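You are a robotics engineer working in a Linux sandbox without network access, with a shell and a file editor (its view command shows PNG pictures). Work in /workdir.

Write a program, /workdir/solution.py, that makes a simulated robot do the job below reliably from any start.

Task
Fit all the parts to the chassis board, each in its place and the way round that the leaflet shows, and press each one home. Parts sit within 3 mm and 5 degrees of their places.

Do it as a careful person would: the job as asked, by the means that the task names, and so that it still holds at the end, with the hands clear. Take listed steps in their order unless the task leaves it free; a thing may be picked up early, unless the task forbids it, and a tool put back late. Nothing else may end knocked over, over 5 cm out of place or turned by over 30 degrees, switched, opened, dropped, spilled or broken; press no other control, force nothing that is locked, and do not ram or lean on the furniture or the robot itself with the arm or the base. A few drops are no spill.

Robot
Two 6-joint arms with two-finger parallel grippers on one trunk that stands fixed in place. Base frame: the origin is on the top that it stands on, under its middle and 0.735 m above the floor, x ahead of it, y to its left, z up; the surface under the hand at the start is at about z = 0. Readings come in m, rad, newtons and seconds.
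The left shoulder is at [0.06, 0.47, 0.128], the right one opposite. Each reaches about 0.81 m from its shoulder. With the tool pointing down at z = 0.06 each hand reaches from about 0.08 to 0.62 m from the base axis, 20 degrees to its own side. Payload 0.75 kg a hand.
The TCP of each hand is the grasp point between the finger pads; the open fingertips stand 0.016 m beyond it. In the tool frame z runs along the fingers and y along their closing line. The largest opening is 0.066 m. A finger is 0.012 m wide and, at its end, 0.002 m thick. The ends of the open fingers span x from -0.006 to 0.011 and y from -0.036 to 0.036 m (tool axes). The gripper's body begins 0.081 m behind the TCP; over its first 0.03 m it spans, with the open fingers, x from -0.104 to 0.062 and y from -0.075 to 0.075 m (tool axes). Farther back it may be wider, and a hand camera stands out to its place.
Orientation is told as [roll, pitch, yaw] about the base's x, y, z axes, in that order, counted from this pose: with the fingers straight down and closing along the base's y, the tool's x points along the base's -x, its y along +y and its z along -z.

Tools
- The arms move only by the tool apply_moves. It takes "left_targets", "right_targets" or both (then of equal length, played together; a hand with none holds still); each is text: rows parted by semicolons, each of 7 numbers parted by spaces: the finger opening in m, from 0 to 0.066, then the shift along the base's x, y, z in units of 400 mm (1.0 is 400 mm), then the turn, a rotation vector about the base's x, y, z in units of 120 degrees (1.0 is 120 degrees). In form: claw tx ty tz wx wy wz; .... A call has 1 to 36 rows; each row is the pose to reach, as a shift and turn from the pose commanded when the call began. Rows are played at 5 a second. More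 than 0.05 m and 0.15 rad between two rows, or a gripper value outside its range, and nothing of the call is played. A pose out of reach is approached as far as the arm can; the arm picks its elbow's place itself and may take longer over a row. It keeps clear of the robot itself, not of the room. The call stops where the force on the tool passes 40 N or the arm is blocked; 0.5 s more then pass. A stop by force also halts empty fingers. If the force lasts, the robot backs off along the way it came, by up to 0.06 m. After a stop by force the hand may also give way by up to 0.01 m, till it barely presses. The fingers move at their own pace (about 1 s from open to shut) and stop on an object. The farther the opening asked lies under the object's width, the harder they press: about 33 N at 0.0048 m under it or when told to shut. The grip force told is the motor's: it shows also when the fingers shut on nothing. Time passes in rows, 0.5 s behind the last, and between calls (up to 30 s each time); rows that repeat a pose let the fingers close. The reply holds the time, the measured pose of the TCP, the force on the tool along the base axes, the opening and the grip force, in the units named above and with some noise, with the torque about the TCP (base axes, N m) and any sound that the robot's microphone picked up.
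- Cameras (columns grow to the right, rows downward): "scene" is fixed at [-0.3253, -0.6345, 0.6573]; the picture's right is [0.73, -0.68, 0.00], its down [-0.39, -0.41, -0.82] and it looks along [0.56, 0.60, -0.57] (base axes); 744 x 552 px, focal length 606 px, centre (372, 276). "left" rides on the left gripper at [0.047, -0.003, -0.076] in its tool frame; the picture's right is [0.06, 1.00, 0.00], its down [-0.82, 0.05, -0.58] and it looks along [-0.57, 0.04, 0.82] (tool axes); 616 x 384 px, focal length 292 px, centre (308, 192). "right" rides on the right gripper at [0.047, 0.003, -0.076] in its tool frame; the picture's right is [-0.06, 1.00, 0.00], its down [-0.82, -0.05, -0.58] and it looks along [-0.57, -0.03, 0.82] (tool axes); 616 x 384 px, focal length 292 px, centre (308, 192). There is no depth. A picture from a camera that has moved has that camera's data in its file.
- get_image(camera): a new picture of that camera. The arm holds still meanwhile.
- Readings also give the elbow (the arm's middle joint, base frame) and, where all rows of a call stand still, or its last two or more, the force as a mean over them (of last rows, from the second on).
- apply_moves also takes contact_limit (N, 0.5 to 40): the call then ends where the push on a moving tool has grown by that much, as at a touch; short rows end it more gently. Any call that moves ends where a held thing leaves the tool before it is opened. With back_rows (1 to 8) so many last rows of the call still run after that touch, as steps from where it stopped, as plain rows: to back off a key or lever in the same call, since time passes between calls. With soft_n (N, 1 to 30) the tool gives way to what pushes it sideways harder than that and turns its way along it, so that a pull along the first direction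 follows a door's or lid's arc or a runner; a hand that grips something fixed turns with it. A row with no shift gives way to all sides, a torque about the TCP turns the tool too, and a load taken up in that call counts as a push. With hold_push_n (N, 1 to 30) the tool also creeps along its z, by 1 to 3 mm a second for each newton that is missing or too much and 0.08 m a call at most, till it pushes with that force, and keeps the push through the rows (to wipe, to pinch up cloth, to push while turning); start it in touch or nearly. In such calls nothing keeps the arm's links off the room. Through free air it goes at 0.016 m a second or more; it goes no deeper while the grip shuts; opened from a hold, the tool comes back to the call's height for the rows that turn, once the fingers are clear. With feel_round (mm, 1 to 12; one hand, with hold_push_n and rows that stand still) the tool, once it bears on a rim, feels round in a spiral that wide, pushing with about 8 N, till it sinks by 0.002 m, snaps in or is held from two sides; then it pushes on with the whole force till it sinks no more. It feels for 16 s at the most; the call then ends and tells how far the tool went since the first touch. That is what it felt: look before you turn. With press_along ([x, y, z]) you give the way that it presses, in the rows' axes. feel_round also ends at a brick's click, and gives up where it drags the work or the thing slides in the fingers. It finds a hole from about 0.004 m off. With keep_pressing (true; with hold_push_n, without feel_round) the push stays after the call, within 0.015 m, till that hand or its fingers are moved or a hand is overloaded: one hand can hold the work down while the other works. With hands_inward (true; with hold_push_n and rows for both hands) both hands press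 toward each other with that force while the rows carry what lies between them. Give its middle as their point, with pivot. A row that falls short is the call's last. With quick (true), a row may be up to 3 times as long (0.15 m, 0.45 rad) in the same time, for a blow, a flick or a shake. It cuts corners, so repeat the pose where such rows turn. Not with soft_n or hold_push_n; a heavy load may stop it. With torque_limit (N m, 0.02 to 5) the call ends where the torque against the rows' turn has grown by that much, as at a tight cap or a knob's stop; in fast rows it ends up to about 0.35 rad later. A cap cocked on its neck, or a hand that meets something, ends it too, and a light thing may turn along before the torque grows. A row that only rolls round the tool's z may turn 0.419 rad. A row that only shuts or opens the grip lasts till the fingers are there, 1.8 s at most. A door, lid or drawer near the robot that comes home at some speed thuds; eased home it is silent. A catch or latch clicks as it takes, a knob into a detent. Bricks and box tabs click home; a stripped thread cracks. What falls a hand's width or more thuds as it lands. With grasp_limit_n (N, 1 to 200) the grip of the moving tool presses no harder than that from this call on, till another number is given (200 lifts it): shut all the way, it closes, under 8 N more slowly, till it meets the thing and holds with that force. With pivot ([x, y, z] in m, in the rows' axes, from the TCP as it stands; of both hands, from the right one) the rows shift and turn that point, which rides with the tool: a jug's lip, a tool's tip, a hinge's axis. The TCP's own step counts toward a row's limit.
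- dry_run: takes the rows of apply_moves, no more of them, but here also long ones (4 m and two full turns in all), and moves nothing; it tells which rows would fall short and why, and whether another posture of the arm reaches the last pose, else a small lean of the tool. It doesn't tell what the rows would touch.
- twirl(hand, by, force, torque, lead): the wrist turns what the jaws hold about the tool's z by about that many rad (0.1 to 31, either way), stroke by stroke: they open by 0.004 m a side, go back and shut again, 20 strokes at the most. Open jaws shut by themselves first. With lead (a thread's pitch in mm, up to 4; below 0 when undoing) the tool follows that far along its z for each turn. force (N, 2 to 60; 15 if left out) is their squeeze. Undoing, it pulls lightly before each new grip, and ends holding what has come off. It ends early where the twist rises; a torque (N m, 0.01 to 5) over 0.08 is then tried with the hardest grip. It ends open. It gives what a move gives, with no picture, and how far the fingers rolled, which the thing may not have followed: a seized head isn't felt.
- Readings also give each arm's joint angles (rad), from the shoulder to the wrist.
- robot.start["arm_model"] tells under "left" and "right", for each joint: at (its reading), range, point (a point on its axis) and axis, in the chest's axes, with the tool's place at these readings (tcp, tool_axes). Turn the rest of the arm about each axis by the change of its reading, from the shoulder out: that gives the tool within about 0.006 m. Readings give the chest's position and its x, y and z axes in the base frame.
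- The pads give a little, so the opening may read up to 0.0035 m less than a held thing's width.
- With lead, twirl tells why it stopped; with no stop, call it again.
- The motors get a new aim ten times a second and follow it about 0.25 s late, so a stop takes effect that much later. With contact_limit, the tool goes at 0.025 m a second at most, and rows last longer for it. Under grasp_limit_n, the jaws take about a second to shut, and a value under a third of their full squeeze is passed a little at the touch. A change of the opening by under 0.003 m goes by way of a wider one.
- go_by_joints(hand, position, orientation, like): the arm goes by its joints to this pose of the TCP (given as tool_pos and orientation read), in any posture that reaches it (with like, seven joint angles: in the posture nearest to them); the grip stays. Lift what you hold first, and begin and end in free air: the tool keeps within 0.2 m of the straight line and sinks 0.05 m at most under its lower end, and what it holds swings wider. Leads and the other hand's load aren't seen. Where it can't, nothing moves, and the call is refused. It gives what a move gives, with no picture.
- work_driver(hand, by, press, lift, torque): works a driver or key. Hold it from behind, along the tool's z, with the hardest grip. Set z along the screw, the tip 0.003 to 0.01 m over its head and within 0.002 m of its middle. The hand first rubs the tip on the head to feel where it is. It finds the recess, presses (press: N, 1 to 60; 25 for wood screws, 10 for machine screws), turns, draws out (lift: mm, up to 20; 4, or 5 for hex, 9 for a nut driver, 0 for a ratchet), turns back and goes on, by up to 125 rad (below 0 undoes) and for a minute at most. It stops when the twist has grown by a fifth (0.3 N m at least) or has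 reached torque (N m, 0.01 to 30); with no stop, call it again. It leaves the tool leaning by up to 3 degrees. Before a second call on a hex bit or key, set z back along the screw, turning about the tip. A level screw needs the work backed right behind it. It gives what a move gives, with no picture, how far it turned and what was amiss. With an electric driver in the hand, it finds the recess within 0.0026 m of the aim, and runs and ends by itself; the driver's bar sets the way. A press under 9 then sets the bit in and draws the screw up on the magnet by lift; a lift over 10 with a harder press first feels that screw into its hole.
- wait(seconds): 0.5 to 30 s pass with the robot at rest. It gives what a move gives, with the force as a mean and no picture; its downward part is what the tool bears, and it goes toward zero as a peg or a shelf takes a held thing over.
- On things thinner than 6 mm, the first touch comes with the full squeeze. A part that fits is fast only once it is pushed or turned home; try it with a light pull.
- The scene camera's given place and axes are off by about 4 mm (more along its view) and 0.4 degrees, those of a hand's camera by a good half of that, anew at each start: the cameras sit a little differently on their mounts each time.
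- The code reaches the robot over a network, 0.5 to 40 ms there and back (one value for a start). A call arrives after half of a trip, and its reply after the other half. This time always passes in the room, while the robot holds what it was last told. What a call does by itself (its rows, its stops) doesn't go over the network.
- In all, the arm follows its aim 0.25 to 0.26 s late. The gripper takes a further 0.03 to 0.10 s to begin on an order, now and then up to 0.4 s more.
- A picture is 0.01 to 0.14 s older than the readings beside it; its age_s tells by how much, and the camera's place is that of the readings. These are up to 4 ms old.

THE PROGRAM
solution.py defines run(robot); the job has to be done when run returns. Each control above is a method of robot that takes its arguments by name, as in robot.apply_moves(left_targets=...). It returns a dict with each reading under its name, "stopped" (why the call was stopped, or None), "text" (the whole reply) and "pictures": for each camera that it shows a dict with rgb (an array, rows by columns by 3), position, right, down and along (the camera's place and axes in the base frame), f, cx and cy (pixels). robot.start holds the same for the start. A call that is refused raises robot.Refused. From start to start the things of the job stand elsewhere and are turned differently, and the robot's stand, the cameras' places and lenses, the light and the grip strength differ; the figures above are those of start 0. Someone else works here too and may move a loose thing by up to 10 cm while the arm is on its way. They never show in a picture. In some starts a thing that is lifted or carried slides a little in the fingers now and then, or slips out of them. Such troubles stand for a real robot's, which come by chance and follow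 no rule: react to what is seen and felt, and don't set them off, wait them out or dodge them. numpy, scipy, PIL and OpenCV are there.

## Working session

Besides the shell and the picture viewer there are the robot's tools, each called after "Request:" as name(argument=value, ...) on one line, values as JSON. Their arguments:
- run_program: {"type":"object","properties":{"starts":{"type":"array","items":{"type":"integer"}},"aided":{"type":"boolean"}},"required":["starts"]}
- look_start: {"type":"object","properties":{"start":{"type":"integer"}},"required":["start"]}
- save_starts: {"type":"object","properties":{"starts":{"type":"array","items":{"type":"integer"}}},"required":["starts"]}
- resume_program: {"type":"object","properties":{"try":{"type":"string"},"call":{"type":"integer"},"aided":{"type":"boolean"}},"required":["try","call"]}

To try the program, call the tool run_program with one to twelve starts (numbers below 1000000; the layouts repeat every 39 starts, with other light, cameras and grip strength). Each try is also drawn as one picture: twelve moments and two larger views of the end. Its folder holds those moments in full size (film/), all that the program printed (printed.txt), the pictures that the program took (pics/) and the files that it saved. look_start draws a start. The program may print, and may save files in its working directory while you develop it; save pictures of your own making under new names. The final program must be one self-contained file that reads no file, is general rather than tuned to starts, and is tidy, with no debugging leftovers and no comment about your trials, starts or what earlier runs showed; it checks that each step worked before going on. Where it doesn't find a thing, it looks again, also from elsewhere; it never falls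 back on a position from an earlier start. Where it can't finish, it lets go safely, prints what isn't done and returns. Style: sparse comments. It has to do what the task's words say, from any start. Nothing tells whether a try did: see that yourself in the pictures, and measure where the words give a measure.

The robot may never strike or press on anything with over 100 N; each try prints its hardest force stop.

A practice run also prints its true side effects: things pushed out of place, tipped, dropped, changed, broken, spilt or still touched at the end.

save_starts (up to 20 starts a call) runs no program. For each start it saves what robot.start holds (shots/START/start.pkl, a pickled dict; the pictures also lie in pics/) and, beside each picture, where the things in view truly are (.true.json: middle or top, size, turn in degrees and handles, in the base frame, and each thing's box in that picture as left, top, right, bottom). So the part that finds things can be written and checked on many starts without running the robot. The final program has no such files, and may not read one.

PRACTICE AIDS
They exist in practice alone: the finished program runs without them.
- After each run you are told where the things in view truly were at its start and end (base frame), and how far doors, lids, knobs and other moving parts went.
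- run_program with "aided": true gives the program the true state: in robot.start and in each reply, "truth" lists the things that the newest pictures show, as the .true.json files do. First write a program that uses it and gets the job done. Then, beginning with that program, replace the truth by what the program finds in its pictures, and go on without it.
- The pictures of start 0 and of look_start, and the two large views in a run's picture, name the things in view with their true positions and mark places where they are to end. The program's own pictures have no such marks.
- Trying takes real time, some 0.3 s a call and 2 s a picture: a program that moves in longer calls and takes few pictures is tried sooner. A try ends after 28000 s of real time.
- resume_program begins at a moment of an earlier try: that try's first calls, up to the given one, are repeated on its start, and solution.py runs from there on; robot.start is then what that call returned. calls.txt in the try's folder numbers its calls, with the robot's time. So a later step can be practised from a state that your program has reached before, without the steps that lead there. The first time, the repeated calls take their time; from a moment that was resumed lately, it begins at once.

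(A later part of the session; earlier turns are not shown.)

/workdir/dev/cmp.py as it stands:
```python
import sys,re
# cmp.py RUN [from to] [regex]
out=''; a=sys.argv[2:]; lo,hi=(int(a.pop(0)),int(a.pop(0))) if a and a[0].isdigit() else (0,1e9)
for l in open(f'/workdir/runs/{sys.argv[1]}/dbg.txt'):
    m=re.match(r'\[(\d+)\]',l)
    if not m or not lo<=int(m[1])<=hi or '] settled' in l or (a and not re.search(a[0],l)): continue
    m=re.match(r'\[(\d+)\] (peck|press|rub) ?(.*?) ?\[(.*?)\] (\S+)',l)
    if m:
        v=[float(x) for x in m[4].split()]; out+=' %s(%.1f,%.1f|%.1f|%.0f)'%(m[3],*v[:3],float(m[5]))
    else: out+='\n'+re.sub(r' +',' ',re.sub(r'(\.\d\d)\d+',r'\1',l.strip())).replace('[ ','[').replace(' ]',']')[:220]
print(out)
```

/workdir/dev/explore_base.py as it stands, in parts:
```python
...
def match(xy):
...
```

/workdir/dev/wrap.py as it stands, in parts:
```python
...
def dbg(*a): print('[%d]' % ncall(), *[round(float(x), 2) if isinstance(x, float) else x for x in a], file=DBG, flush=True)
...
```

Request:
run_program(starts=[14,16,24,36,26,5,11,33,19,27,7,12], aided=true)

```text
start 14: the program ran to its end; ended at 1183 s after 572 calls; force stops 7, the hardest at 51 N; side effects: ch foam right tipped; picture: runs/013_start14/film.png
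truly, at the start (base frame, m): chassis board middle [0.305, -0.07, 0.027], turned -90.0 degrees; green module card middle [0.412, 0.21, 0.043], turned -90.0 degrees; red module card middle [0.33, -0.28, 0.043], turned -90.0 degrees; blue module card middle [0.248, 0.28, 0.043], turned -90.0 degrees; yellow module card middle [0.412, -0.28, 0.043], turned -90.0 degrees; flyback transformer middle [0.184, 0.254, 0.042], turned 19.0 degrees; silver heat sink middle [0.304, -0.477, 0.018], turned -4.0 degrees; yellow transformer middle [0.511, -0.339, 0.017], turned -16.0 degrees; gold heat sink middle [0.295, 0.403, 0.009], turned 10.0 degrees; tuner can middle [0.461, 0.039, 0.034], turned -177.0 degrees; large blue capacitor middle [0.412, -0.405, 0.04], turned -49.0 degrees; small brown capacitor middle [0.35, 0.342, 0.011], turned -4.0 degrees; delay line middle [0.355, 0.38, 0.005], turned 155.0 degrees; mains choke middle [0.438, -0.186, 0.019], turned -68.0 degrees; fuse carrier middle [0.5, 0.233, 0.006], turned 101.0 degrees; blue relay middle [0.25, -0.273, 0.031], turned 45.0 degrees
truly, at the end (base frame, m): chassis board middle [0.305, -0.07, 0.027], turned -90.0 degrees; green module card middle [0.412, 0.21, 0.043], turned -90.0 degrees; red module card middle [0.496, -0.311, 0.007], turned -2.0 degrees; blue module card middle [0.248, 0.28, 0.043], turned -90.0 degrees; yellow module card middle [0.522, -0.329, 0.004], turned -93.0 degrees; flyback transformer middle [0.184, 0.254, 0.042], turned 19.0 degrees; silver heat sink middle [0.327, -0.026, 0.056], turned -90.0 degrees; yellow transformer middle [0.327, -0.075, 0.051], turned -90.0 degrees; gold heat sink middle [0.295, 0.403, 0.009], turned 10.0 degrees; tuner can middle [0.331, -0.123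, 0.045], turned 2.0 degrees; large blue capacitor middle [0.207, -0.342, 0.035], turned 145.0 degrees; small brown capacitor middle [0.35, 0.342, 0.011], turned -4.0 degrees; delay line middle [0.355, 0.38, 0.005], turned 155.0 degrees; long chip middle [0.275, -0.122, 0.045], turned -91.0 degrees; mains choke middle [0.437, -0.188, 0.019], turned -72.0 degrees; fuse carrier middle [0.5, 0.233, 0.006], turned 101.0 degrees
silver heat sink True
yellow transformer True
tuner True
blue capacitor: it slipped out of the fingers
blue capacitor: it slipped out of the fingers
blue capacitor: it is no longer where it was
blue capacitor: it is no longer where it was
blue capacitor: it is no longer where it was
blue capacitor False
long chip True
relay True
real 1470 in calls 1369, calls 572 pics 168 sim 1183

start 16: the program ran to its end; ended at 1126 s after 558 calls; force stops 0; side effects: ch foam left is still touched; picture: runs/013_start16/film.png
truly, at the start (base frame, m): chassis board middle [0.355, 0.03, 0.027], turned -90.0 degrees; green module card middle [0.462, 0.31, 0.043], turned -90.0 degrees; red module card middle [0.38, -0.18, 0.043], turned -90.0 degrees; blue module card middle [0.298, 0.38, 0.043], turned -90.0 degrees; yellow module card middle [0.462, -0.18, 0.043], turned -90.0 degrees; flyback transformer middle [0.57, 0.3, 0.021], turned 156.0 degrees; silver heat sink middle [0.22, -0.077, 0.02], turned 71.0 degrees; yellow transformer middle [0.472, -0.411, 0.019], turned -87.0 degrees; gold heat sink middle [0.245, 0.29, 0.022], turned -38.0 degrees; tuner can middle [0.491, 0.172, 0.036], turned 12.0 degrees; large blue capacitor middle [0.188, -0.359, 0.012], turned -90.0 degrees; small brown capacitor middle [0.231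, 0.369, 0.021], turned 180.0 degrees; delay line middle [0.389, 0.415, 0.034], turned 50.0 degrees; long chip middle [0.204, -0.234, 0.008], turned -88.0 degrees; mains choke middle [0.478, -0.088, 0.022], turned 41.0 degrees; fuse carrier middle [0.337, 0.475, 0.011], turned 8.0 degrees
truly, at the end (base frame, m): chassis board middle [0.355, 0.03, 0.027], turned -90.0 degrees; green module card middle [0.207, 0.151, 0.011], turned 174.0 degrees; red module card middle [0.354, -0.179, 0.027], turned -90.0 degrees; blue module card middle [0.227, 0.259, 0.015], turned -179.0 degrees; yellow module card middle [0.462, -0.18, 0.043], turned -90.0 degrees; flyback transformer middle [0.57, 0.3, 0.021], turned 156.0 degrees; silver heat sink middle [0.377, 0.076, 0.054], turned -90.0 degrees; yellow transformer middle [0.377, 0.026, 0.051], turned 90.0 degrees; gold heat sink middle [0.377, -0.024, 0.055], turned -90.0 degrees; tuner can middle [0.484, 0.143, 0.019], turned 175.0 degrees; large blue capacitor middle [0.305, 0.102, 0.049], turned -27.0 degrees; small brown capacitor middle [0.323, 0.088, 0.049], turned -90.0 degrees; delay line middle [0.35, 0.312, 0.016], turned -55.0 degrees; long chip middle [0.204, -0.234, 0.008], turned -88.0 degrees; mains choke middle [0.478, -0.092, 0.021], turned 38.0 degrees; fuse carrier middle [0.337, 0.475, 0.011], turned 8.0 degrees
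silver heat sink True
yellow transformer True
gold heat sink True
blue capacitor: the fingers did not get hold of it
blue capacitor: the fingers did not get hold of it
blue capacitor True
brown capacitor True
delay line False
real 1433 in calls 1330, calls 558 pics 144 sim 1126

start 24: the program ran to its end; ended at 1010 s after 518 calls; force stops 0; side effects: none; picture: runs/013_start24/film.png
truly, at the start (base frame, m): chassis board middle [0.355, -0.02, 0.027], turned -90.0 degrees; green module card middle [0.462, 0.26, 0.043], turned -90.0 degrees; red module card middle [0.38, -0.23, 0.043], turned -90.0 degrees; blue module card middle [0.298, 0.33, 0.043], turned -90.0 degrees; yellow module card middle [0.462, -0.23, 0.043], turned -90.0 degrees; flyback transformer middle [0.248, 0.435, 0.017], turned 16.0 degrees; silver heat sink middle [0.526, -0.402, 0.017], turned 44.0 degrees; yellow transformer middle [0.244, -0.452, 0.014], turned 104.0 degrees; gold heat sink middle [0.323, 0.437, 0.009], turned 15.0 degrees; tuner can middle [0.213, 0.241, 0.017], turned 0.0 degrees; large blue capacitor middle [0.506, -0.471, 0.013], turned 58.0 degrees; small brown capacitor middle [0.384, 0.276, 0.034], turned 40.0 degrees; delay line middle [0.544, 0.264, 0.009], turned -136.0 degrees; long chip middle [0.364, -0.466, 0.007], turned 75.0 degrees; mains choke middle [0.204, -0.324, 0.009], turned -62.0 degrees; fuse carrier middle [0.486, 0.404, 0.011], turned -5.0 degrees
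truly, at the end (base frame, m): chassis board middle [0.355, -0.02, 0.027], turned -90.0 degrees; green module card middle [0.46, 0.268, 0.043], turned -89.0 degrees; red module card middle [0.38, -0.23, 0.043], turned -90.0 degrees; blue module card middle [0.293, 0.332, 0.043], turned -88.0 degrees; yellow module card middle [0.462, -0.23, 0.043], turned -90.0 degrees; flyback transformer middle [0.376, 0.08, 0.061], turned -90.0 degrees; silver heat sink middle [0.526, -0.402, 0.017], turned 44.0 degrees; yellow transformer middle [0.244, -0.452, 0.014], turned 104.0 degrees; gold heat sink middle [0.323, 0.437, 0.009], turned 15.0 degrees; tuner can middle [0.359, -0.128, 0.061], turned -90.0 degrees; large blue capacitor middle [0.506, -0.471, 0.013], turned 58.0 degrees; small brown capacitor middle [0.323, 0.038, 0.048], turned -90.0 degrees; delay line middle [0.544, 0.264, 0.009], turned -136.0 degrees; long chip middle [0.325, -0.072, 0.045], turned -90.0 degrees; mains choke middle [0.281, 0.084, 0.046], turned 90.0 degrees; fuse carrier middle [0.281, 0.038, 0.049], turned -90.0 degrees
flyback transformer: it would not go home
flyback transformer: it would not go home
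flyback transformer True
tuner True
brown capacitor True
long chip True
mains choke True
fuse carrier True
real 1135 in calls 1055, calls 518 pics 125 sim 1010

start 36: the program ran to its end; ended at 1013 s after 496 calls; force stops 2, the hardest at 43 N; side effects: none; picture: runs/013_start36/film.png
truly, at the start (base frame, m): chassis board middle [0.305, 0.08, 0.027], turned -90.0 degrees; green module card middle [0.412, 0.36, 0.043], turned -90.0 degrees; red module card middle [0.33, -0.13, 0.043], turned -90.0 degrees; blue module card middle [0.248, 0.43, 0.043], turned -90.0 degrees; yellow module card middle [0.412, -0.13, 0.043], turned -90.0 degrees; flyback transformer middle [0.146, 0.318, 0.022], turned 77.0 degrees; silver heat sink middle [0.478, -0.216, 0.015], turned -90.0 degrees; yellow transformer middle [0.52, -0.291, 0.017], turned -25.0 degrees; gold heat sink middle [0.248, 0.29, 0.04], turned -90.0 degrees; tuner can middle [0.355, 0.514, 0.023], turned -156.0 degrees; large blue capacitor middle [0.33, -0.2, 0.039], turned -90.0 degrees; small brown capacitor middle [0.508, 0.396, 0.01], turned 135.0 degrees; delay line middle [0.187, 0.423, 0.016], turned -58.0 degrees; long chip middle [0.148, -0.267, 0.008], turned 93.0 degrees; mains choke middle [0.488, -0.27, 0.008], turned -159.0 degrees; fuse carrier middle [0.467, 0.331, 0.022], turned -11.0 degrees
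truly, at the end (base frame, m): chassis board middle [0.305, 0.08, 0.027], turned -90.0 degrees; green module card middle [0.412, 0.36, 0.043], turned -90.0 degrees; red module card middle [0.33, -0.13, 0.043], turned -90.0 degrees; blue module card middle [0.248, 0.43, 0.043], turned -90.0 degrees; yellow module card middle [0.412, -0.13, 0.043], turned -90.0 degrees; flyback transformer middle [0.146, 0.318, 0.022], turned 77.0 degrees; silver heat sink middle [0.327, 0.126, 0.055], turned -90.0 degrees; yellow transformer middle [0.518, -0.288, 0.017], turned -22.0 degrees; gold heat sink middle [0.327, 0.026, 0.055], turned -90.0 degrees; tuner can middle [0.355, 0.514, 0.023], turned -156.0 degrees; large blue capacitor middle [0.273, 0.184, 0.053], turned -90.0 degrees; small brown capacitor middle [0.508, 0.396, 0.01], turned 135.0 degrees; delay line middle [0.187, 0.423, 0.016], turned -58.0 degrees; long chip middle [0.148, -0.267, 0.008], turned 93.0 degrees; mains choke middle [0.486, -0.271, 0.008], turned -159.0 degrees; fuse carrier middle [0.467, 0.331, 0.022], turned -11.0 degrees
silver heat sink: it would not go home
silver heat sink: the fingers did not get hold of it
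silver heat sink True
gold heat sink True
blue capacitor True
delay line: no hand can get at it
delay line: no hand can get at it
delay line: no hand can get at it
delay line: no hand can get at it
delay line: no hand can get at it
delay line: no hand can get at it
delay line: no hand can get at it
delay line False
mains choke: the fingers did not get hold of it
mains choke: no hand can get at it
mains choke: no hand can get at it
mains choke: no hand can get at it
mains choke: no hand can get at it
mains choke: no hand can get at it
mains choke: no hand can get at it
mains choke False
relay: the arm was stopped
relay True
real 1065 in calls 964, calls 496 pics 141 sim 1013

start 26: the program ran to its end; ended at 914 s after 455 calls; force stops 0; side effects: none; picture: runs/013_start26/film.png
truly, at the start (base frame, m): chassis board middle [0.355, -0.07, 0.027], turned -90.0 degrees; green module card middle [0.462, 0.21, 0.043], turned -90.0 degrees; red module card middle [0.38, -0.28, 0.043], turned -90.0 degrees; blue module card middle [0.298, 0.28, 0.043], turned -90.0 degrees; yellow module card middle [0.462, -0.28, 0.043], turned -90.0 degrees; flyback transformer middle [0.24, 0.297, 0.039], turned 47.0 degrees; silver heat sink middle [0.561, -0.474, 0.014], turned 83.0 degrees; yellow transformer middle [0.432, -0.511, 0.018], turned -15.0 degrees; gold heat sink middle [0.327, 0.088, 0.03], turned 180.0 degrees; tuner can middle [0.467, 0.36, 0.008], turned 168.0 degrees; large blue capacitor middle [0.537, -0.294, 0.012], turned 91.0 degrees; small brown capacitor middle [0.57, 0.302, 0.01], turned -143.0 degrees; delay line middle [0.301, 0.374, 0.005], turned 66.0 degrees; long chip middle [0.554, -0.413, 0.007], turned 138.0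 degrees; mains choke middle [0.462, -0.35, 0.032], turned -90.0 degrees; fuse carrier middle [0.536, 0.177, 0.011], turned -108.0 degrees
truly, at the end (base frame, m): chassis board middle [0.355, -0.07, 0.027], turned -90.0 degrees; green module card middle [0.462, 0.21, 0.043], turned -90.0 degrees; red module card middle [0.379, -0.28, 0.043], turned -90.0 degrees; blue module card middle [0.298, 0.28, 0.043], turned -90.0 degrees; yellow module card middle [0.429, -0.166, 0.063], turned -90.0 degrees; flyback transformer middle [0.24, 0.297, 0.039], turned 47.0 degrees; silver heat sink middle [0.561, -0.474, 0.014], turned 83.0 degrees; yellow transformer middle [0.377, -0.075, 0.051], turned 90.0 degrees; tuner can middle [0.358, -0.178, 0.06], turned -90.0 degrees; large blue capacitor middle [0.537, -0.294, 0.012], turned 91.0 degrees; small brown capacitor middle [0.323, -0.011, 0.049], turned -90.0 degrees; delay line middle [0.325, -0.06, 0.048], turned 90.0 degrees; long chip middle [0.554, -0.413, 0.007], turned 138.0 degrees; mains choke middle [0.281, 0.035, 0.047], turned -90.0 degrees; fuse carrier middle [0.536, 0.177, 0.011], turned -108.0 degrees; blue relay middle [0.233, -0.385, 0.021], turned -4.0 degrees
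yellow card True
yellow transformer True
tuner True
brown capacitor True
delay line True
mains choke: it slipped out of the fingers
mains choke True
real 1016 in calls 943, calls 455 pics 126 sim 914

start 5: the program ran to its end; ended at 937 s after 448 calls; force stops 0; side effects: none; picture: runs/013_start5/film.png
truly, at the start (base frame, m): chassis board middle [0.362, 0.121, 0.027], turned -1.0 degrees; green module card middle [0.462, 0.36, 0.043], turned -90.0 degrees; red module card middle [0.38, -0.13, 0.043], turned -90.0 degrees; blue module card middle [0.298, 0.43, 0.043], turned -90.0 degrees; yellow module card middle [0.462, -0.13, 0.043], turned -90.0 degrees; flyback transformer middle [0.379, 0.36, 0.047], turned -90.0 degrees; silver heat sink middle [0.283, -0.036, 0.02], turned 53.0 degrees; yellow transformer middle [0.521, -0.39, 0.017], turned 13.0 degrees; gold heat sink middle [0.332, 0.522, 0.009], turned 37.0 degrees; tuner can middle [0.56, 0.384, 0.023], turned -14.0 degrees; large blue capacitor middle [0.328, -0.065, 0.024], turned 180.0 degrees; delay line middle [0.228, 0.434, 0.016], turned -171.0 degrees; long chip middle [0.246, -0.098, 0.018], turned 101.0 degrees; mains choke middle [0.24, -0.161, 0.019], turned 88.0 degrees; fuse carrier middle [0.544, 0.313, 0.011], turned 26.0 degrees; blue relay middle [0.372, -0.363, 0.008], turned -40.0 degrees
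truly, at the end (base frame, m): chassis board middle [0.362, 0.121, 0.027], turned -1.0 degrees; green module card middle [0.462, 0.36, 0.043], turned -90.0 degrees; red module card middle [0.38, -0.13, 0.043], turned -90.0 degrees; blue module card middle [0.298, 0.43, 0.043], turned -90.0 degrees; yellow module card middle [0.462, -0.13, 0.043], turned -90.0 degrees; flyback transformer middle [0.262, 0.143, 0.062], turned -1.0 degrees; silver heat sink middle [0.283, -0.036, 0.02], turned 53.0 degrees; yellow transformer middle [0.367, 0.143, 0.05], turned -1.0 degrees; gold heat sink middle [0.416, 0.141, 0.054], turned -1.0 degrees; tuner can middle [0.47, 0.123, 0.061], turned -1.0 degrees; small brown capacitor middle [0.304, 0.09, 0.048], turned -1.0 degrees; delay line middle [0.228, 0.434, 0.016], turned -171.0 degrees; long chip middle [0.414, 0.09, 0.046], turned -2.0 degrees; mains choke middle [0.24, -0.161, 0.019], turned 88.0 degrees; fuse carrier middle [0.544, 0.313, 0.011], turned 26.0 degrees; blue relay middle [0.372, -0.363, 0.008], turned -40.0 degrees
flyback transformer True
yellow transformer True
gold heat sink True
tuner True
brown capacitor: the fingers did not get hold of it
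brown capacitor True
long chip: it would not go home
long chip True
real 1084 in calls 995, calls 448 pics 116 sim 937

start 11: the program ran to its end; ended at 1008 s after 503 calls; force stops 0; side effects: none; picture: runs/013_start11/film.png
truly, at the start (base frame, m): chassis board middle [0.355, 0.03, 0.027], turned -90.0 degrees; green module card middle [0.462, 0.31, 0.043], turned -90.0 degrees; red module card middle [0.38, -0.18, 0.043], turned -90.0 degrees; blue module card middle [0.298, 0.38, 0.043], turned -90.0 degrees; yellow module card middle [0.462, -0.18, 0.043], turned -90.0 degrees; flyback transformer middle [0.553, 0.288, 0.018], turned -4.0 degrees; silver heat sink middle [0.561, -0.378, 0.009], turned -108.0 degrees; yellow transformer middle [0.455, -0.39, 0.014], turned 25.0 degrees; gold heat sink middle [0.267, 0.186, 0.029], turned 0.0 degrees; tuner can middle [0.374, 0.47, 0.023], turned 154.0 degrees; large blue capacitor middle [0.481, -0.439, 0.013], turned -16.0 degrees; delay line middle [0.392, 0.189, 0.02], turned 0.0 degrees; long chip middle [0.268, -0.402, 0.008], turned -121.0 degrees; mains choke middle [0.524, -0.045, 0.015], turned 90.0 degrees; fuse carrier middle [0.221, 0.333, 0.022], turned -112.0 degrees; blue relay middle [0.348, -0.132, 0.025], turned 132.0 degrees
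truly, at the end (base frame, m): chassis board middle [0.355, 0.03, 0.027], turned -90.0 degrees; green module card middle [0.462, 0.31, 0.043], turned -90.0 degrees; red module card middle [0.38, -0.18, 0.043], turned -90.0 degrees; blue module card middle [0.298, 0.38, 0.043], turned -90.0 degrees; yellow module card middle [0.462, -0.18, 0.043], turned -90.0 degrees; flyback transformer middle [0.376, 0.13, 0.062], turned -90.0 degrees; silver heat sink middle [0.377, 0.076, 0.055], turned -90.0 degrees; yellow transformer middle [0.377, 0.026, 0.051], turned 90.0 degrees; gold heat sink middle [0.377, -0.025, 0.054], turned -90.0 degrees; tuner can middle [0.374, 0.47, 0.023], turned 154.0 degrees; large blue capacitor middle [0.323, 0.134, 0.053], turned -90.0 degrees; delay line middle [0.392, 0.189, 0.02], turned 0.0 degrees; long chip middle [0.268, -0.402, 0.008], turned -121.0 degrees; mains choke middle [0.281, 0.134, 0.046], turned -90.0 degrees; fuse carrier middle [0.221, 0.333, 0.022], turned -112.0 degrees; blue relay middle [0.348, -0.132, 0.025], turned 133.0 degrees
flyback transformer True
silver heat sink True
yellow transformer True
gold heat sink True
blue capacitor: it would not go home
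blue capacitor True
mains choke: it would not go home
mains choke True
real 1290 in calls 1198, calls 503 pics 124 sim 1008

start 33: the program ran to its end; ended at 1211 s after 623 calls; force stops 1, the hardest at 43 N; side effects: none; picture: runs/013_start33/film.png
truly, at the start (base frame, m): chassis board middle [0.305, -0.02, 0.027], turned -90.0 degrees; green module card middle [0.412, 0.26, 0.043], turned -90.0 degrees; red module card middle [0.33, -0.23, 0.043], turned -90.0 degrees; blue module card middle [0.248, 0.33, 0.043], turned -90.0 degrees; yellow module card middle [0.412, -0.23, 0.043], turned -90.0 degrees; flyback transformer middle [0.324, 0.406, 0.018], turned 70.0 degrees; yellow transformer middle [0.24, -0.467, 0.014], turned -1.0 degrees; gold heat sink middle [0.423, 0.429, 0.009], turned 13.0 degrees; tuner can middle [0.485, 0.297, 0.023], turned 178.0 degrees; large blue capacitor middle [0.415, -0.469, 0.013], turned 64.0 degrees; small brown capacitor middle [0.249, 0.41, 0.01], turned 64.0 degrees; delay line middle [0.191, 0.156, 0.016], turned -61.0 degrees; long chip middle [0.248, -0.23, 0.025], turned -90.0 degrees; mains choke middle [0.375, -0.467, 0.008], turned 30.0 degrees; fuse carrier middle [0.465, 0.23, 0.022], turned 118.0 degrees; blue relay middle [0.153, -0.267, 0.01], turned 119.0 degrees
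truly, at the end (base frame, m): chassis board middle [0.306, -0.021, 0.027], turned -90.0 degrees; green module card middle [0.412, 0.26, 0.043], turned -90.0 degrees; red module card middle [0.331, -0.23, 0.043], turned -90.0 degrees; blue module card middle [0.248, 0.33, 0.043], turned -90.0 degrees; yellow module card middle [0.413, -0.23, 0.043], turned -90.0 degrees; flyback transformer middle [0.324, 0.406, 0.018], turned 70.0 degrees; silver heat sink middle [0.196, -0.382, 0.022], turned -27.0 degrees; yellow transformer middle [0.328, -0.025, 0.05], turned -90.0 degrees; gold heat sink middle [0.423, 0.429, 0.009], turned 13.0 degrees; tuner can middle [0.485, 0.297, 0.023], turned 178.0 degrees; large blue capacitor middle [0.273, 0.083, 0.053], turned -90.0 degrees; small brown capacitor middle [0.273, 0.037, 0.048], turned -90.0 degrees; delay line middle [0.191, 0.156, 0.016], turned -61.0 degrees; long chip middle [0.276, -0.073, 0.045], turned -90.0 degrees; mains choke middle [0.375, -0.468, 0.008], turned 30.0 degrees; fuse carrier middle [0.301, 0.303, 0.034], turned -158.0 degrees
yellow transformer True
blue capacitor True
brown capacitor: no hand can get at it
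brown capacitor True
long chip True
fuse carrier: it would not go home
fuse carrier: it would not go home
fuse carrier: it would not go home
fuse carrier: it would not go home
fuse carrier: it would not go home
fuse carrier: it would not go home
fuse carrier False
relay True
real 1501 in calls 1419, calls 623 pics 133 sim 1211

start 19: the program ran to its end; ended at 1531 s after 782 calls; force stops 0; side effects: none; picture: runs/013_start19/film.png
truly, at the start (base frame, m): chassis board middle [0.381, 0.042, 0.027], turned -91.0 degrees; green module card middle [0.462, 0.31, 0.043], turned -90.0 degrees; red module card middle [0.38, -0.18, 0.043], turned -90.0 degrees; blue module card middle [0.298, 0.38, 0.043], turned -90.0 degrees; yellow module card middle [0.462, -0.18, 0.043], turned -90.0 degrees; flyback transformer middle [0.524, 0.511, 0.018], turned 170.0 degrees; silver heat sink middle [0.439, -0.421, 0.009], turned 24.0 degrees; yellow transformer middle [0.562, -0.21, 0.019], turned -1.0 degrees; gold heat sink middle [0.24, 0.097, 0.02], turned 58.0 degrees; tuner can middle [0.551, 0.298, 0.023], turned -13.0 degrees; large blue capacitor middle [0.265, -0.422, 0.013], turned -35.0 degrees; small brown capacitor middle [0.191, 0.319, 0.01], turned -90.0 degrees; delay line middle [0.32, 0.464, 0.005], turned 129.0 degrees; long chip middle [0.512, -0.38, 0.015], turned 85.0 degrees; mains choke middle [0.541, -0.338, 0.008], turned 142.0 degrees; fuse carrier middle [0.251, 0.164, 0.022], turned 108.0 degrees
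truly, at the end (base frame, m): chassis board middle [0.382, 0.041, 0.027], turned -91.0 degrees; green module card middle [0.461, 0.31, 0.043], turned -90.0 degrees; red module card middle [0.38, -0.18, 0.043], turned -90.0 degrees; blue module card middle [0.455, 0.008, 0.063], turned -90.0 degrees; yellow module card middle [0.462, -0.18, 0.043], turned -90.0 degrees; flyback transformer middle [0.404, 0.142, 0.062], turned -91.0 degrees; silver heat sink middle [0.439, -0.421, 0.009], turned 24.0 degrees; yellow transformer middle [0.562, -0.21, 0.019], turned -1.0 degrees; gold heat sink middle [0.24, 0.097, 0.02], turned 58.0 degrees; tuner can middle [0.551, 0.298, 0.023], turned -13.0 degrees; large blue capacitor middle [0.265, -0.422, 0.013], turned -35.0 degrees; small brown capacitor middle [0.351, 0.1, 0.048], turned -91.0 degrees; delay line middle [0.325, 0.316, 0.028], turned 16.0 degrees; long chip middle [0.351, -0.01, 0.046], turned -91.0 degrees; mains choke middle [0.541, -0.338, 0.008], turned 142.0 degrees; fuse carrier middle [0.317, 0.255, 0.034], turned -95.0 degrees
blue card True
flyback transformer True
brown capacitor True
delay line: it would not go home
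delay line: it would not go home
delay line: it would not go home
delay line: it would not go home
delay line: it would not go home
delay line: it would not go home
delay line False
long chip True
fuse carrier: it would not go home
fuse carrier: it would not go home
fuse carrier: it would not go home
fuse carrier: it would not go home
fuse carrier: it would not go home
fuse carrier: it would not go home
fuse carrier False
real 1928 in calls 1840, calls 782 pics 154 sim 1531

start 27: the program ran to its end; ended at 855 s after 419 calls; force stops 0; side effects: none; picture: runs/013_start27/film.png
truly, at the start (base frame, m): chassis board middle [0.342, 0.034, 0.027], turned 86.0 degrees; green module card middle [0.462, 0.31, 0.043], turned -90.0 degrees; red module card middle [0.38, -0.18, 0.043], turned -90.0 degrees; blue module card middle [0.298, 0.38, 0.043], turned -90.0 degrees; yellow module card middle [0.462, -0.18, 0.043], turned -90.0 degrees; flyback transformer middle [0.564, 0.317, 0.017], turned 72.0 degrees; yellow transformer middle [0.497, -0.084, 0.03], turned 156.0 degrees; gold heat sink middle [0.238, 0.348, 0.021], turned -132.0 degrees; tuner can middle [0.457, 0.24, 0.04], turned -90.0 degrees; large blue capacitor middle [0.553, -0.252, 0.013], turned -14.0 degrees; small brown capacitor middle [0.479, 0.143, 0.021], turned 132.0 degrees; delay line middle [0.216, 0.296, 0.014], turned -77.0 degrees; long chip middle [0.364, -0.369, 0.018], turned -9.0 degrees; mains choke middle [0.498, 0.005, 0.019], turned 15.0 degrees; fuse carrier middle [0.497, 0.442, 0.011], turned 30.0 degrees; blue relay middle [0.456, -0.389, 0.01], turned 134.0 degrees
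truly, at the end (base frame, m): chassis board middle [0.342, 0.034, 0.027], turned 86.0 degrees; green module card middle [0.462, 0.31, 0.043], turned -90.0 degrees; red module card middle [0.38, -0.18, 0.043], turned -90.0 degrees; blue module card middle [0.298, 0.38, 0.043], turned -90.0 degrees; yellow module card middle [0.274, 0.134, 0.063], turned 86.0 degrees; flyback transformer middle [0.315, -0.064, 0.061], turned 86.0 degrees; silver heat sink middle [0.213, -0.217, 0.017], turned -80.0 degrees; yellow transformer middle [0.32, 0.039, 0.05], turned 86.0 degrees; gold heat sink middle [0.238, 0.348, 0.021], turned -132.0 degrees; tuner can middle [0.345, 0.142, 0.06], turned 86.0 degrees; large blue capacitor middle [0.553, -0.252, 0.013], turned -14.0 degrees; small brown capacitor middle [0.37, -0.026, 0.048], turned 86.0 degrees; delay line middle [0.371, 0.022, 0.048], turned -94.0 degrees; long chip middle [0.364, -0.369, 0.018], turned -9.0 degrees; mains choke middle [0.498, 0.005, 0.019], turned 15.0 degrees; fuse carrier middle [0.497, 0.442, 0.011], turned 30.0 degrees
yellow card True
flyback transformer True
yellow transformer True
tuner True
brown capacitor True
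delay line: it is no longer where it was
delay line: it is no longer where it was
delay line True
real 966 in calls 890, calls 419 pics 115 sim 855

start 7: the program ran to its end; ended at 1160 s after 592 calls; force stops 0; side effects: none; picture: runs/013_start7/film.png
truly, at the start (base frame, m): chassis board middle [0.355, -0.02, 0.027], turned -90.0 degrees; green module card middle [0.462, 0.26, 0.043], turned -90.0 degrees; red module card middle [0.38, -0.23, 0.043], turned -90.0 degrees; blue module card middle [0.298, 0.33, 0.043], turned -90.0 degrees; yellow module card middle [0.462, -0.23, 0.043], turned -90.0 degrees; flyback transformer middle [0.428, 0.405, 0.028], turned -96.0 degrees; silver heat sink middle [0.499, -0.426, 0.022], turned -26.0 degrees; yellow transformer middle [0.331, -0.182, 0.03], turned 180.0 degrees; gold heat sink middle [0.176, 0.338, 0.009], turned -95.0 degrees; tuner can middle [0.521, 0.394, 0.023], turned -114.0 degrees; large blue capacitor middle [0.548, -0.265, 0.012], turned 93.0 degrees; small brown capacitor middle [0.366, 0.392, 0.014], turned 19.0 degrees; delay line middle [0.227, 0.182, 0.016], turned -13.0 degrees; long chip middle [0.387, -0.448, 0.008], turned 162.0 degrees; mains choke middle [0.297, -0.231, 0.027], turned 90.0 degrees; fuse carrier middle [0.486, 0.01, 0.022], turned 138.0 degrees
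truly, at the end (base frame, m): chassis board middle [0.355, -0.02, 0.027], turned -90.0 degrees; green module card middle [0.462, 0.26, 0.043], turned -90.0 degrees; red module card middle [0.38, -0.23, 0.043], turned -90.0 degrees; blue module card middle [0.298, 0.33, 0.043], turned -90.0 degrees; yellow module card middle [0.462, -0.23, 0.043], turned -90.0 degrees; silver heat sink middle [0.499, -0.426, 0.022], turned -26.0 degrees; yellow transformer middle [0.377, -0.024, 0.051], turned 90.0 degrees; gold heat sink middle [0.377, -0.073, 0.054], turned -90.0 degrees; tuner can middle [0.521, 0.394, 0.023], turned -114.0 degrees; large blue capacitor middle [0.548, -0.265, 0.012], turned 93.0 degrees; small brown capacitor middle [0.323, 0.039, 0.049], turned -90.0 degrees; delay line middle [0.325, -0.009, 0.048], turned 90.0 degrees; long chip middle [0.325, -0.071, 0.045], turned -90.0 degrees; mains choke middle [0.281, 0.084, 0.046], turned -90.0 degrees; fuse carrier middle [0.486, 0.01, 0.022], turned 138.0 degrees; blue relay middle [0.248, -0.317, 0.022], turned 13.0 degrees
yellow transformer True
gold heat sink True
brown capacitor True
delay line True
long chip: it would not go home
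long chip: it is no longer where it was
long chip: it is no longer where it was
long chip True
mains choke True
real 1344 in calls 1252, calls 592 pics 142 sim 1160

start 12: the program ran to its end; ended at 878 s after 437 calls; force stops 0; side effects: none; picture: runs/013_start12/film.png
truly, at the start (base frame, m): chassis board middle [0.355, 0.03, 0.027], turned -90.0 degrees; green module card middle [0.462, 0.31, 0.043], turned -90.0 degrees; red module card middle [0.38, -0.18, 0.043], turned -90.0 degrees; blue module card middle [0.298, 0.38, 0.043], turned -90.0 degrees; yellow module card middle [0.462, -0.18, 0.043], turned -90.0 degrees; flyback transformer middle [0.452, 0.473, 0.018], turned -152.0 degrees; silver heat sink middle [0.245, -0.291, 0.022], turned 174.0 degrees; yellow transformer middle [0.567, -0.28, 0.014], turned 124.0 degrees; gold heat sink middle [0.354, 0.483, 0.009], turned 75.0 degrees; tuner can middle [0.554, 0.331, 0.008], turned -155.0 degrees; large blue capacitor middle [0.239, -0.333, 0.024], turned 150.0 degrees; small brown capacitor middle [0.333, 0.442, 0.014], turned -162.0 degrees; delay line middle [0.249, 0.425, 0.016], turned -128.0 degrees; long chip middle [0.495, 0.02, 0.018], turned 91.0 degrees; mains choke middle [0.246, -0.404, 0.008], turned -102.0 degrees; fuse carrier middle [0.397, 0.427, 0.022], turned -17.0 degrees
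truly, at the end (base frame, m): chassis board middle [0.355, 0.03, 0.027], turned -90.0 degrees; green module card middle [0.462, 0.31, 0.043], turned -90.0 degrees; red module card middle [0.38, -0.18, 0.043], turned -90.0 degrees; blue module card middle [0.429, -0.002, 0.063], turned -89.0 degrees; yellow module card middle [0.462, -0.18, 0.043], turned -90.0 degrees; flyback transformer middle [0.376, 0.131, 0.062], turned -90.0 degrees; silver heat sink middle [0.245, -0.291, 0.022], turned 174.0 degrees; yellow transformer middle [0.567, -0.28, 0.014], turned 124.0 degrees; gold heat sink middle [0.377, -0.024, 0.055], turned -90.0 degrees; tuner can middle [0.358, -0.078, 0.061], turned -90.0 degrees; large blue capacitor middle [0.323, 0.134, 0.053], turned -90.0 degrees; small brown capacitor middle [0.333, 0.442, 0.014], turned -162.0 degrees; delay line middle [0.325, 0.04, 0.048], turned 90.0 degrees; long chip middle [0.495, 0.02, 0.018], turned 91.0 degrees; mains choke middle [0.246, -0.404, 0.008], turned -102.0 degrees; fuse carrier middle [0.397, 0.427, 0.022], turned -17.0 degrees
blue card True
flyback transformer True
gold heat sink True
tuner True
blue capacitor True
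delay line True
real 976 in calls 891, calls 437 pics 118 sim 878
```

```bash
cd /workdir
for s in 26 12; do python3 dev/cmp.py 013_start$s 'peck|press|rub|=====' | cut -c1-400; done; grep -h -B1 "rub feel" runs/013_start{26,12,19}/dbg.txt | grep reply | cut -c1-330 | head -8
```

```text
[58] ===== yellow card (0.4,0.4|3.7|2) 6(0.8,2.4|2.5|13) 11(1.5,2.8|-1.8|16)
[99] ===== yellow transformer (-1.1,0.3|5.5|4) feel(1.4,1.4|-0.0|-1) restated(1.4,1.4|-0.0|-3)
[137] ===== tuner (0.2,1.4|4.4|4) 6(0.2,1.2|3.9|14) 11(0.4,0.3|-0.2|16)
[197] ===== brown capacitor (-0.6,0.8|5.4|3) feel(-1.0,0.7|-0.3|-1) restated(-1.0,0.7|-0.3|0)
[259] ===== delay line (-0.1,2.0|5.1|6) 6(0.5,1.6|1.9|9) 11(0.6,1.9|-0.8|18)
[368] ===== mains choke (-1.4,0.7|5.0|4) feel(1.3,-1.7|-0.7|1) restated(1.3,-1.8|-0.7|0)

[57] ===== blue card (1.0,0.7|6.1|5) 6(1.0,0.8|5.6|12) 11(-0.4,1.1|0.9|15)
[97] ===== flyback transformer (1.0,-0.2|6.9|6) feel(-0.7,-0.5|1.8|-1) restated(-0.7,-0.5|1.8|-1)
[132] ===== gold heat sink (0.1,0.2|6.1|10) 6(0.1,0.3|5.7|13) 11(-0.2,0.6|5.7|20) (-0.0,0.3|6.2|8) 6(0.1,0.5|5.5|16) 11(0.1,0.9|5.2|21) 16(0.4,1.9|4.3|23) 20(1.2,1.2|-3.2|23)
[198] ===== tuner (-1.7,1.4|9.8|12) feel(-0.7,-1.2|5.1|2) restated(-0.8,-1.2|5.2|-3)
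[259] ===== blue capacitor (0.8,0.0|4.5|6) 6(0.8,-0.1|0.3|14)
[321] ===== delay line (1.0,-0.7|5.5|7) feel(-1.4,1.0|4.1|7) restated(-1.1,1.1|3.9|-0) (-0.5,1.1|4.4|6) 6(-0.8,1.1|-0.1|13)
[133]    reply {'stopped': 'stopped in row 2 (right hand): it sank and bears again, or is held from two sides; the commanded pose is now the measured one', 'the right tool went since the first touch': [0.0005, -0.004, -0.0053], 'heard': 'snap'}
[255]    reply {'stopped': 'stopped in row 2 (right hand): it sank and bears again, or is held from two sides; the commanded pose is now the measured one', 'the right tool went since the first touch': [0.0002, -0.0001, -0.0037], 'heard': 'snap'}
[450]    reply {'stopped': 'stopped in row 2 (right hand): it sank and bears again, or is held from two sides; the commanded pose is now the measured one', 'the right tool went since the first touch': [0.0022, 0.002, -0.0056], 'heard': 'snap'}
[128]    reply {'stopped': 'stopped in row 2 (left hand): it sank and bears again, or is held from two sides; the commanded pose is now the measured one', 'the left tool went since the first touch': [-0.0002, 0.0019, -0.0053], 'heard': 'snap'}
[255]    reply {'stopped': 'stopped in row 2 (right hand): it sank and bears again, or is held from two sides; the commanded pose is now the measured one', 'the right tool went since the first touch': [-0.0025, -0.0009, -0.0047], 'heard': 'snap'}
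[426]    reply {'the right tool went since the first touch': [-0.0022, -0.0031, -0.0016]}
[159]    reply {'the right tool went since the first touch': [0.001, 0.0035, -0.0001]}
[249]    reply {'stopped': 'stopped in row 2 (right hand): it sank and bears again, or is held from two sides; the commanded pose is now the measured one', 'the right tool went since the first touch': [-0.0005, -0.0019, -0.006], 'heard': 'snap'}
```

```bash
cd /workdir && cat > dev/st.py <<'E'
# st.py RUNPREFIX: one line per insertion
import sys,re,glob
import numpy as np
for f in sorted(glob.glob(f'/workdir/runs/{sys.argv[1]}*/dbg.txt')):
    out=[]; 
    for l in open(f):
        if '=====' in l: name=l.split('===== ')[1].strip(); name=name[:3]+name.split()[-1][:3]
        if 'held cost' in l: up=np.array(re.search(r'up \[(.*?)\]',l)[1].split(),float); tilt=np.degrees(np.arccos(-up[2].clip(-1,1)))
        if 'hover slid' in l: out.append('%s@%s/%.0f:'%(name,re.match(r'\[(\d+)',l)[1],tilt))
        if '] peck' in l: out[-1]+='p'
        if 'rub feel' in l: out[-1]=out[-1].rstrip('!')[:-1]+'f'+'!'*out[-1].endswith('!')
        if "'heard'" in l and out: out[-1]+='!' if 'snap' in l else '(pop)' if 'pop' in l else '(?)'
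    print(f.split('/')[-2][9:],' '.join(out))
E
python3 dev/st.py 013
```

```text
11 flytra@113/45:ppf! silsin@189/0:f! yeltra@231/44:pp! golsin@302/0:f! blucap@361/0:ppf blucap@396/0:p! maicho@457/0:fpp maicho@493/0:f!
12 blucar@88/14:p! flytra@125/30:f! golsin@180/0:pp! tuntun@251/0:f! blucap@311/0:p! dellin@422/14:fp!
14 silsin@85/32:p! yeltra@143/14:f! tuntun@186/30:p!(pop) lonchi@480/30:f! relrel@550/31:ppf!
16 silsin@111/0:p! yeltra@154/14:f! golsin@211/0:pp! blucap@315/0:f! brocap@377/32:ppf!(pop)
19 blucar@95/31:p! flytra@153/44:fp! brocap@221/30:ppf! dellin@285/61:fpp dellin@324/61:fpp dellin@361/62:fpp dellin@399/62:fpp dellin@436/62:fpp dellin@473/63:fpp lonchi@532/0:f! fuscar@574/0:ppf fuscar@608/0:ppf fuscar@643/0:ppf fuscar@681/0:ppf fuscar@716/0:ppf fuscar@754/0:ppf
24 flytra@118/30:ppf flytra@155/31:ppf flytra@199/32:ppf! tuntun@276/0:f! brocap@317/11:p! lonchi@404/0:f! maicho@468/0:p! fuscar@509/0:f!
26 yelcar@89/0:p! yeltra@128/8:f! tuntun@189/28:p! brocap@252/16:f! dellin@358/0:p!(?) maicho@447/0:f!
27 yelcar@89/28:p! flytra@154/14:f! yeltra@205/30:p! tuntun@240/0:f! brocap@313/16:p! dellin@409/16:f!
33 yeltra@115/14:p! blucap@153/61:f!(pop)pp! brocap@238/46:p! lonchi@276/14:f! fuscar@321/14:ppf fuscar@366/14:ppf fuscar@408/14:ppf fuscar@446/14:ppf fuscar@484/14:ppf fuscar@520/14:ppf relrel@601/0:ppf!
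36 silsin@116/46:ppf silsin@195/30:pp! golsin@248/0:f! blucap@291/45:p! relrel@488/0:f!
5 flytra@95/16:p! yeltra@156/0:f! golsin@234/0:p! tuntun@270/0:f! brocap@352/14:p! lonchi@393/14:fpp lonchi@435/14:fp!
7 yeltra@89/31:ppf! golsin@163/16:f! brocap@231/14:pp! dellin@352/0:f! lonchi@400/23:ppf lonchi@530/0:pp! maicho@582/32:f!
```

```bash
cd /workdir && python3 dev/cmp.py 013_start19 545 640 | cut -c1-330; python3 dev/cmp.py 013_start33 295 365 | cut -c1-330;  python3 dev/cmp.py 013_start24 495 520 | cut -c1-330; cat dev/iv.py dev/pv.py
```

```text
[549] LOCATED fuse carrier [255.41 165.24 23.87] up [-0. -0. 1.] share 0.76 lead 12.43
[549] pick left 1.26 pad [0. 0. 5.] spare 14.0
[553] pre [-0.02 0.22 -0.62] 0.16 share 0.83 12.03
[558] width 9.8 for 11.0
[569] inspect left [-0.06 -0.17 -0.63] [0.12 0.2 -0.79] share 0.45 lead 5.22 squint [0.19 1.76] rest [0.81 0.11]
[569] held cost [0.41] seat [1.09 1.09] pad [-0.05 -0.31 3.26] up [0. 0. -1.] pass None
[574] hover slid 1.11 0.91 0.91 seat [-0.02 0.35 0.25 -4.6 2.87 -0.65] 0.91 2716.79 (-0.1,0.2|5.1|4) 6(-0.2,0.5|1.8|9) 11(-0.4,0.6|1.7|20) 16(-0.4,0.7|1.7|30) 20(-0.5,0.8|1.8|28) (0.6,0.4|5.1|4) 6(0.2,0.4|1.9|11) 11(0.1,0.5|1.9|21) 16(0.0,0.7|1.9|28) 20(0.0,0.8|1.9|32) (0.6,0.5|5.0|4)
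[591] reply {'the left tool went since the first touch': [0.0, 0.00, -0.00]} feel(0.6,0.5|2.1|9) restated(0.5,0.4|2.1|1)
[593] SETBACK it would not go home
[603] inspect left [-0.01 0.02 0.09] [-0.11 0.53 -179.77] share 0.45 lead 5.16 squint [0.15 1.75] rest [0.5 0.35]
[603] held cost [0.4] seat [1.08 1.08] pad [0.05 0.33 3.35] up [-0. 0. -1.] pass None
[608] hover slid 0.96 0.9 0.91 seat [0.02 -0.26 -0.06 6.05 -3.16 -1.78] 0.94 2674.85 (-0.5,-0.8|5.7|3) 6(0.2,-0.6|2.0|9) 11(0.3,-0.7|2.1|18) 16(0.4,-0.8|2.1|27) 20(0.4,-0.9|2.1|32) (0.3,-0.6|5.3|5) 6(0.6,-0.8|2.0|9) 11(0.6,-0.8|2.1|18) 16(0.8,-0.8|2.1|26) 20(0.8,-1.0|2.1|29) (0.6,-0.7|5.0|4)
[626] reply {'the left tool went since the first touch': [0.00, -0.00, -0.00]} feel(-0.3,-0.9|2.1|11) restated(-0.3,-0.8|2.0|2)
[628] SETBACK it would not go home
[638] inspect left [0.03 -0. 0.03] [0.14 -0.17 0.03] share 0.44 lead 5.04 squint [0.16 1.96] rest [0.39 0.19]
[638] held cost [0.4] seat [1.06 1.06] pad [0.03 0.32 3.39] up [0. 0.01 -1.] pass None

[295] LOCATED fuse carrier [470.12 233.91 23.61] up [-0.02 -0.02 1.] share 0.53 lead 4.18
[295] pick left 3.7 pad [1.04 0. 4.14] spare 6.0
[300] pre [0.1 -0.28 -0.13] 1.49 share 0.61 11.98
[305] width 10.0 for 11.0
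[317] inspect left [0.22 0.61 -0.17] [45.38 -0.18 174.08] share 0.42 lead 3.97 squint [0.84 0.74] rest [0.24 0.58]
[317] held cost [0.36] seat [1.31 0.89] pad [-0.06 0.07 3.45] up [-0.25 -0. -0.97] pass None
[321] hover slid 0.95 0.84 0.86 seat [0.04 -0. -0.55 -0.19 1.85 0.1] 0.95 2434.58 (-0.6,-0.2|5.1|11) 6(-0.2,-0.4|3.6|16) 11(-0.2,-0.5|3.6|28) 16(-0.3,-0.5|3.6|29) 20(-0.3,-0.5|3.5|37) (-0.6,-0.3|5.0|8) 6(-0.4,-0.2|3.5|19) 11(-0.5,-0.2|3.6|26) 16(-0.5,-0.3|3.5|32)
[338] reply {'stopped': 'stopped in row 2 (left hand): the force on the tool passed its limit at 43 N (the readings are from after the stop); the commanded pose is now the measured one'} 20(-0.6,-0.2|3.6|1) (-1.9,-0.7|6.2|5)
[349] reply {'the left tool went since the first touch': [-0.00, 0.00, -0.00]} feel(-0.1,-0.5|3.9|11) restated(-0.1,-0.4|4.0|-1)
[351] SETBACK it would not go home
[361] inspect left [0.14 0.27 0.39] [45.21 0.44 173.62] share 0.44 lead 4.96 squint [0.77 0.61] rest [0.47 0.44]
[361] held cost [0.35] seat [1.07 1.43] pad [0.1 -0.34 3.86] up [-0.25 -0. -0.97] pass None

[505] inspect left [-0.17 0.98 -0.66] [0.49 0.3 0.45] share 0.49 lead 6.01 squint [1.28 -0.58] rest [0.35 0.45]
[505] held cost [0.36] seat [0.72 0.76] pad [0.85 -0.2 4.94] up [-0.01 0.01 -1.] pass None
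[509] hover slid 0.72 0.85 0.83 seat [-0.34 -0.24 -0.13 -1.81 0.18 -0.5] 0.97 2588.44 (1.1,0.4|4.7|6)
[513] reply {'stopped': 'stopped in row 2 (left hand): it sank and bears again, or is held from two sides; the commanded pose is now the measured one', 'the left tool went since the first touch': [0.0, 0.00, -0.00], 'hea feel(0.7,0.6|0.3|1) restated(0.7,0.6|0.3|-3)
# iv.py RUN:n[,n] ... : inspection crops
exec(open('/workdir/dev/lib.py').read())
rows=[]
for a in sys.argv[1:]:
    run,ns=a.split(':'); ns=[int(x) for x in ns.split(',')]
    L=pickle.load(open(f'/workdir/runs/{run}/log.pkl','rb')); n=-1; imgs=[]
    for e in L:
        if e[0]!='note':
            n+=1
            if e[0]=='get_image': imgs.append(list(e[2]['pictures'].values())[0]['rgb'])
        elif e[1]=='inspect' and n in ns:
            d=e[2]; part=PART[d['part']]; k=len(d['cams'])
            rows.append(np.hstack([crop(cv2.imdecode(i,1),c,at(d['T'],part.centre),part.radius*2.8,300,[(part,d['T'])]) for i,c in zip(imgs[-k:],d['cams'])]))
cv2.imwrite('/workdir/tmp/m.png',np.vstack(rows)[...,::-1])
# pv.py RUN [filter] : crops of noted pictures with overlay
exec(open('/workdir/dev/lib.py').read())
def loadlog(run):
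    L=pickle.load(open(f'/workdir/runs/{run}/log.pkl','rb')); out=[]; n=-1; img=None
    for e in L:
        if e[0]!='note':
            n+=1
            if e[0]=='get_image': img=list(e[2]['pictures'].values())[0]['rgb']
        elif e[1]=='pic': out.append(dict(e[2],n=n,png=img))
    return out
if __name__=='__main__':
    tiles=[]
    for run in sys.argv[1].split(','):
      for p in loadlog(run):
        if len(sys.argv)>2 and not any(a in p['part'] for a in sys.argv[2:]): continue
        part=PART[p['part']]; im=crop(cv2.imdecode(p['png'],1),p['cam'],at(p['T'],part.centre),part.radius*3,300,[(part,p['T'])])
        cv2.putText(im,'%s %d %s'%(run[-7:],p['n'],p['tag']),(2,12),0,.45,(255,255,0)); tiles.append(im)
    while len(tiles)%5: tiles.append(tiles[0]*0)
    cv2.imwrite('/workdir/tmp/m.png',np.vstack([np.hstack(tiles[i:i+5]) for i in range(0,len(tiles),5)])[...,::-1])
```

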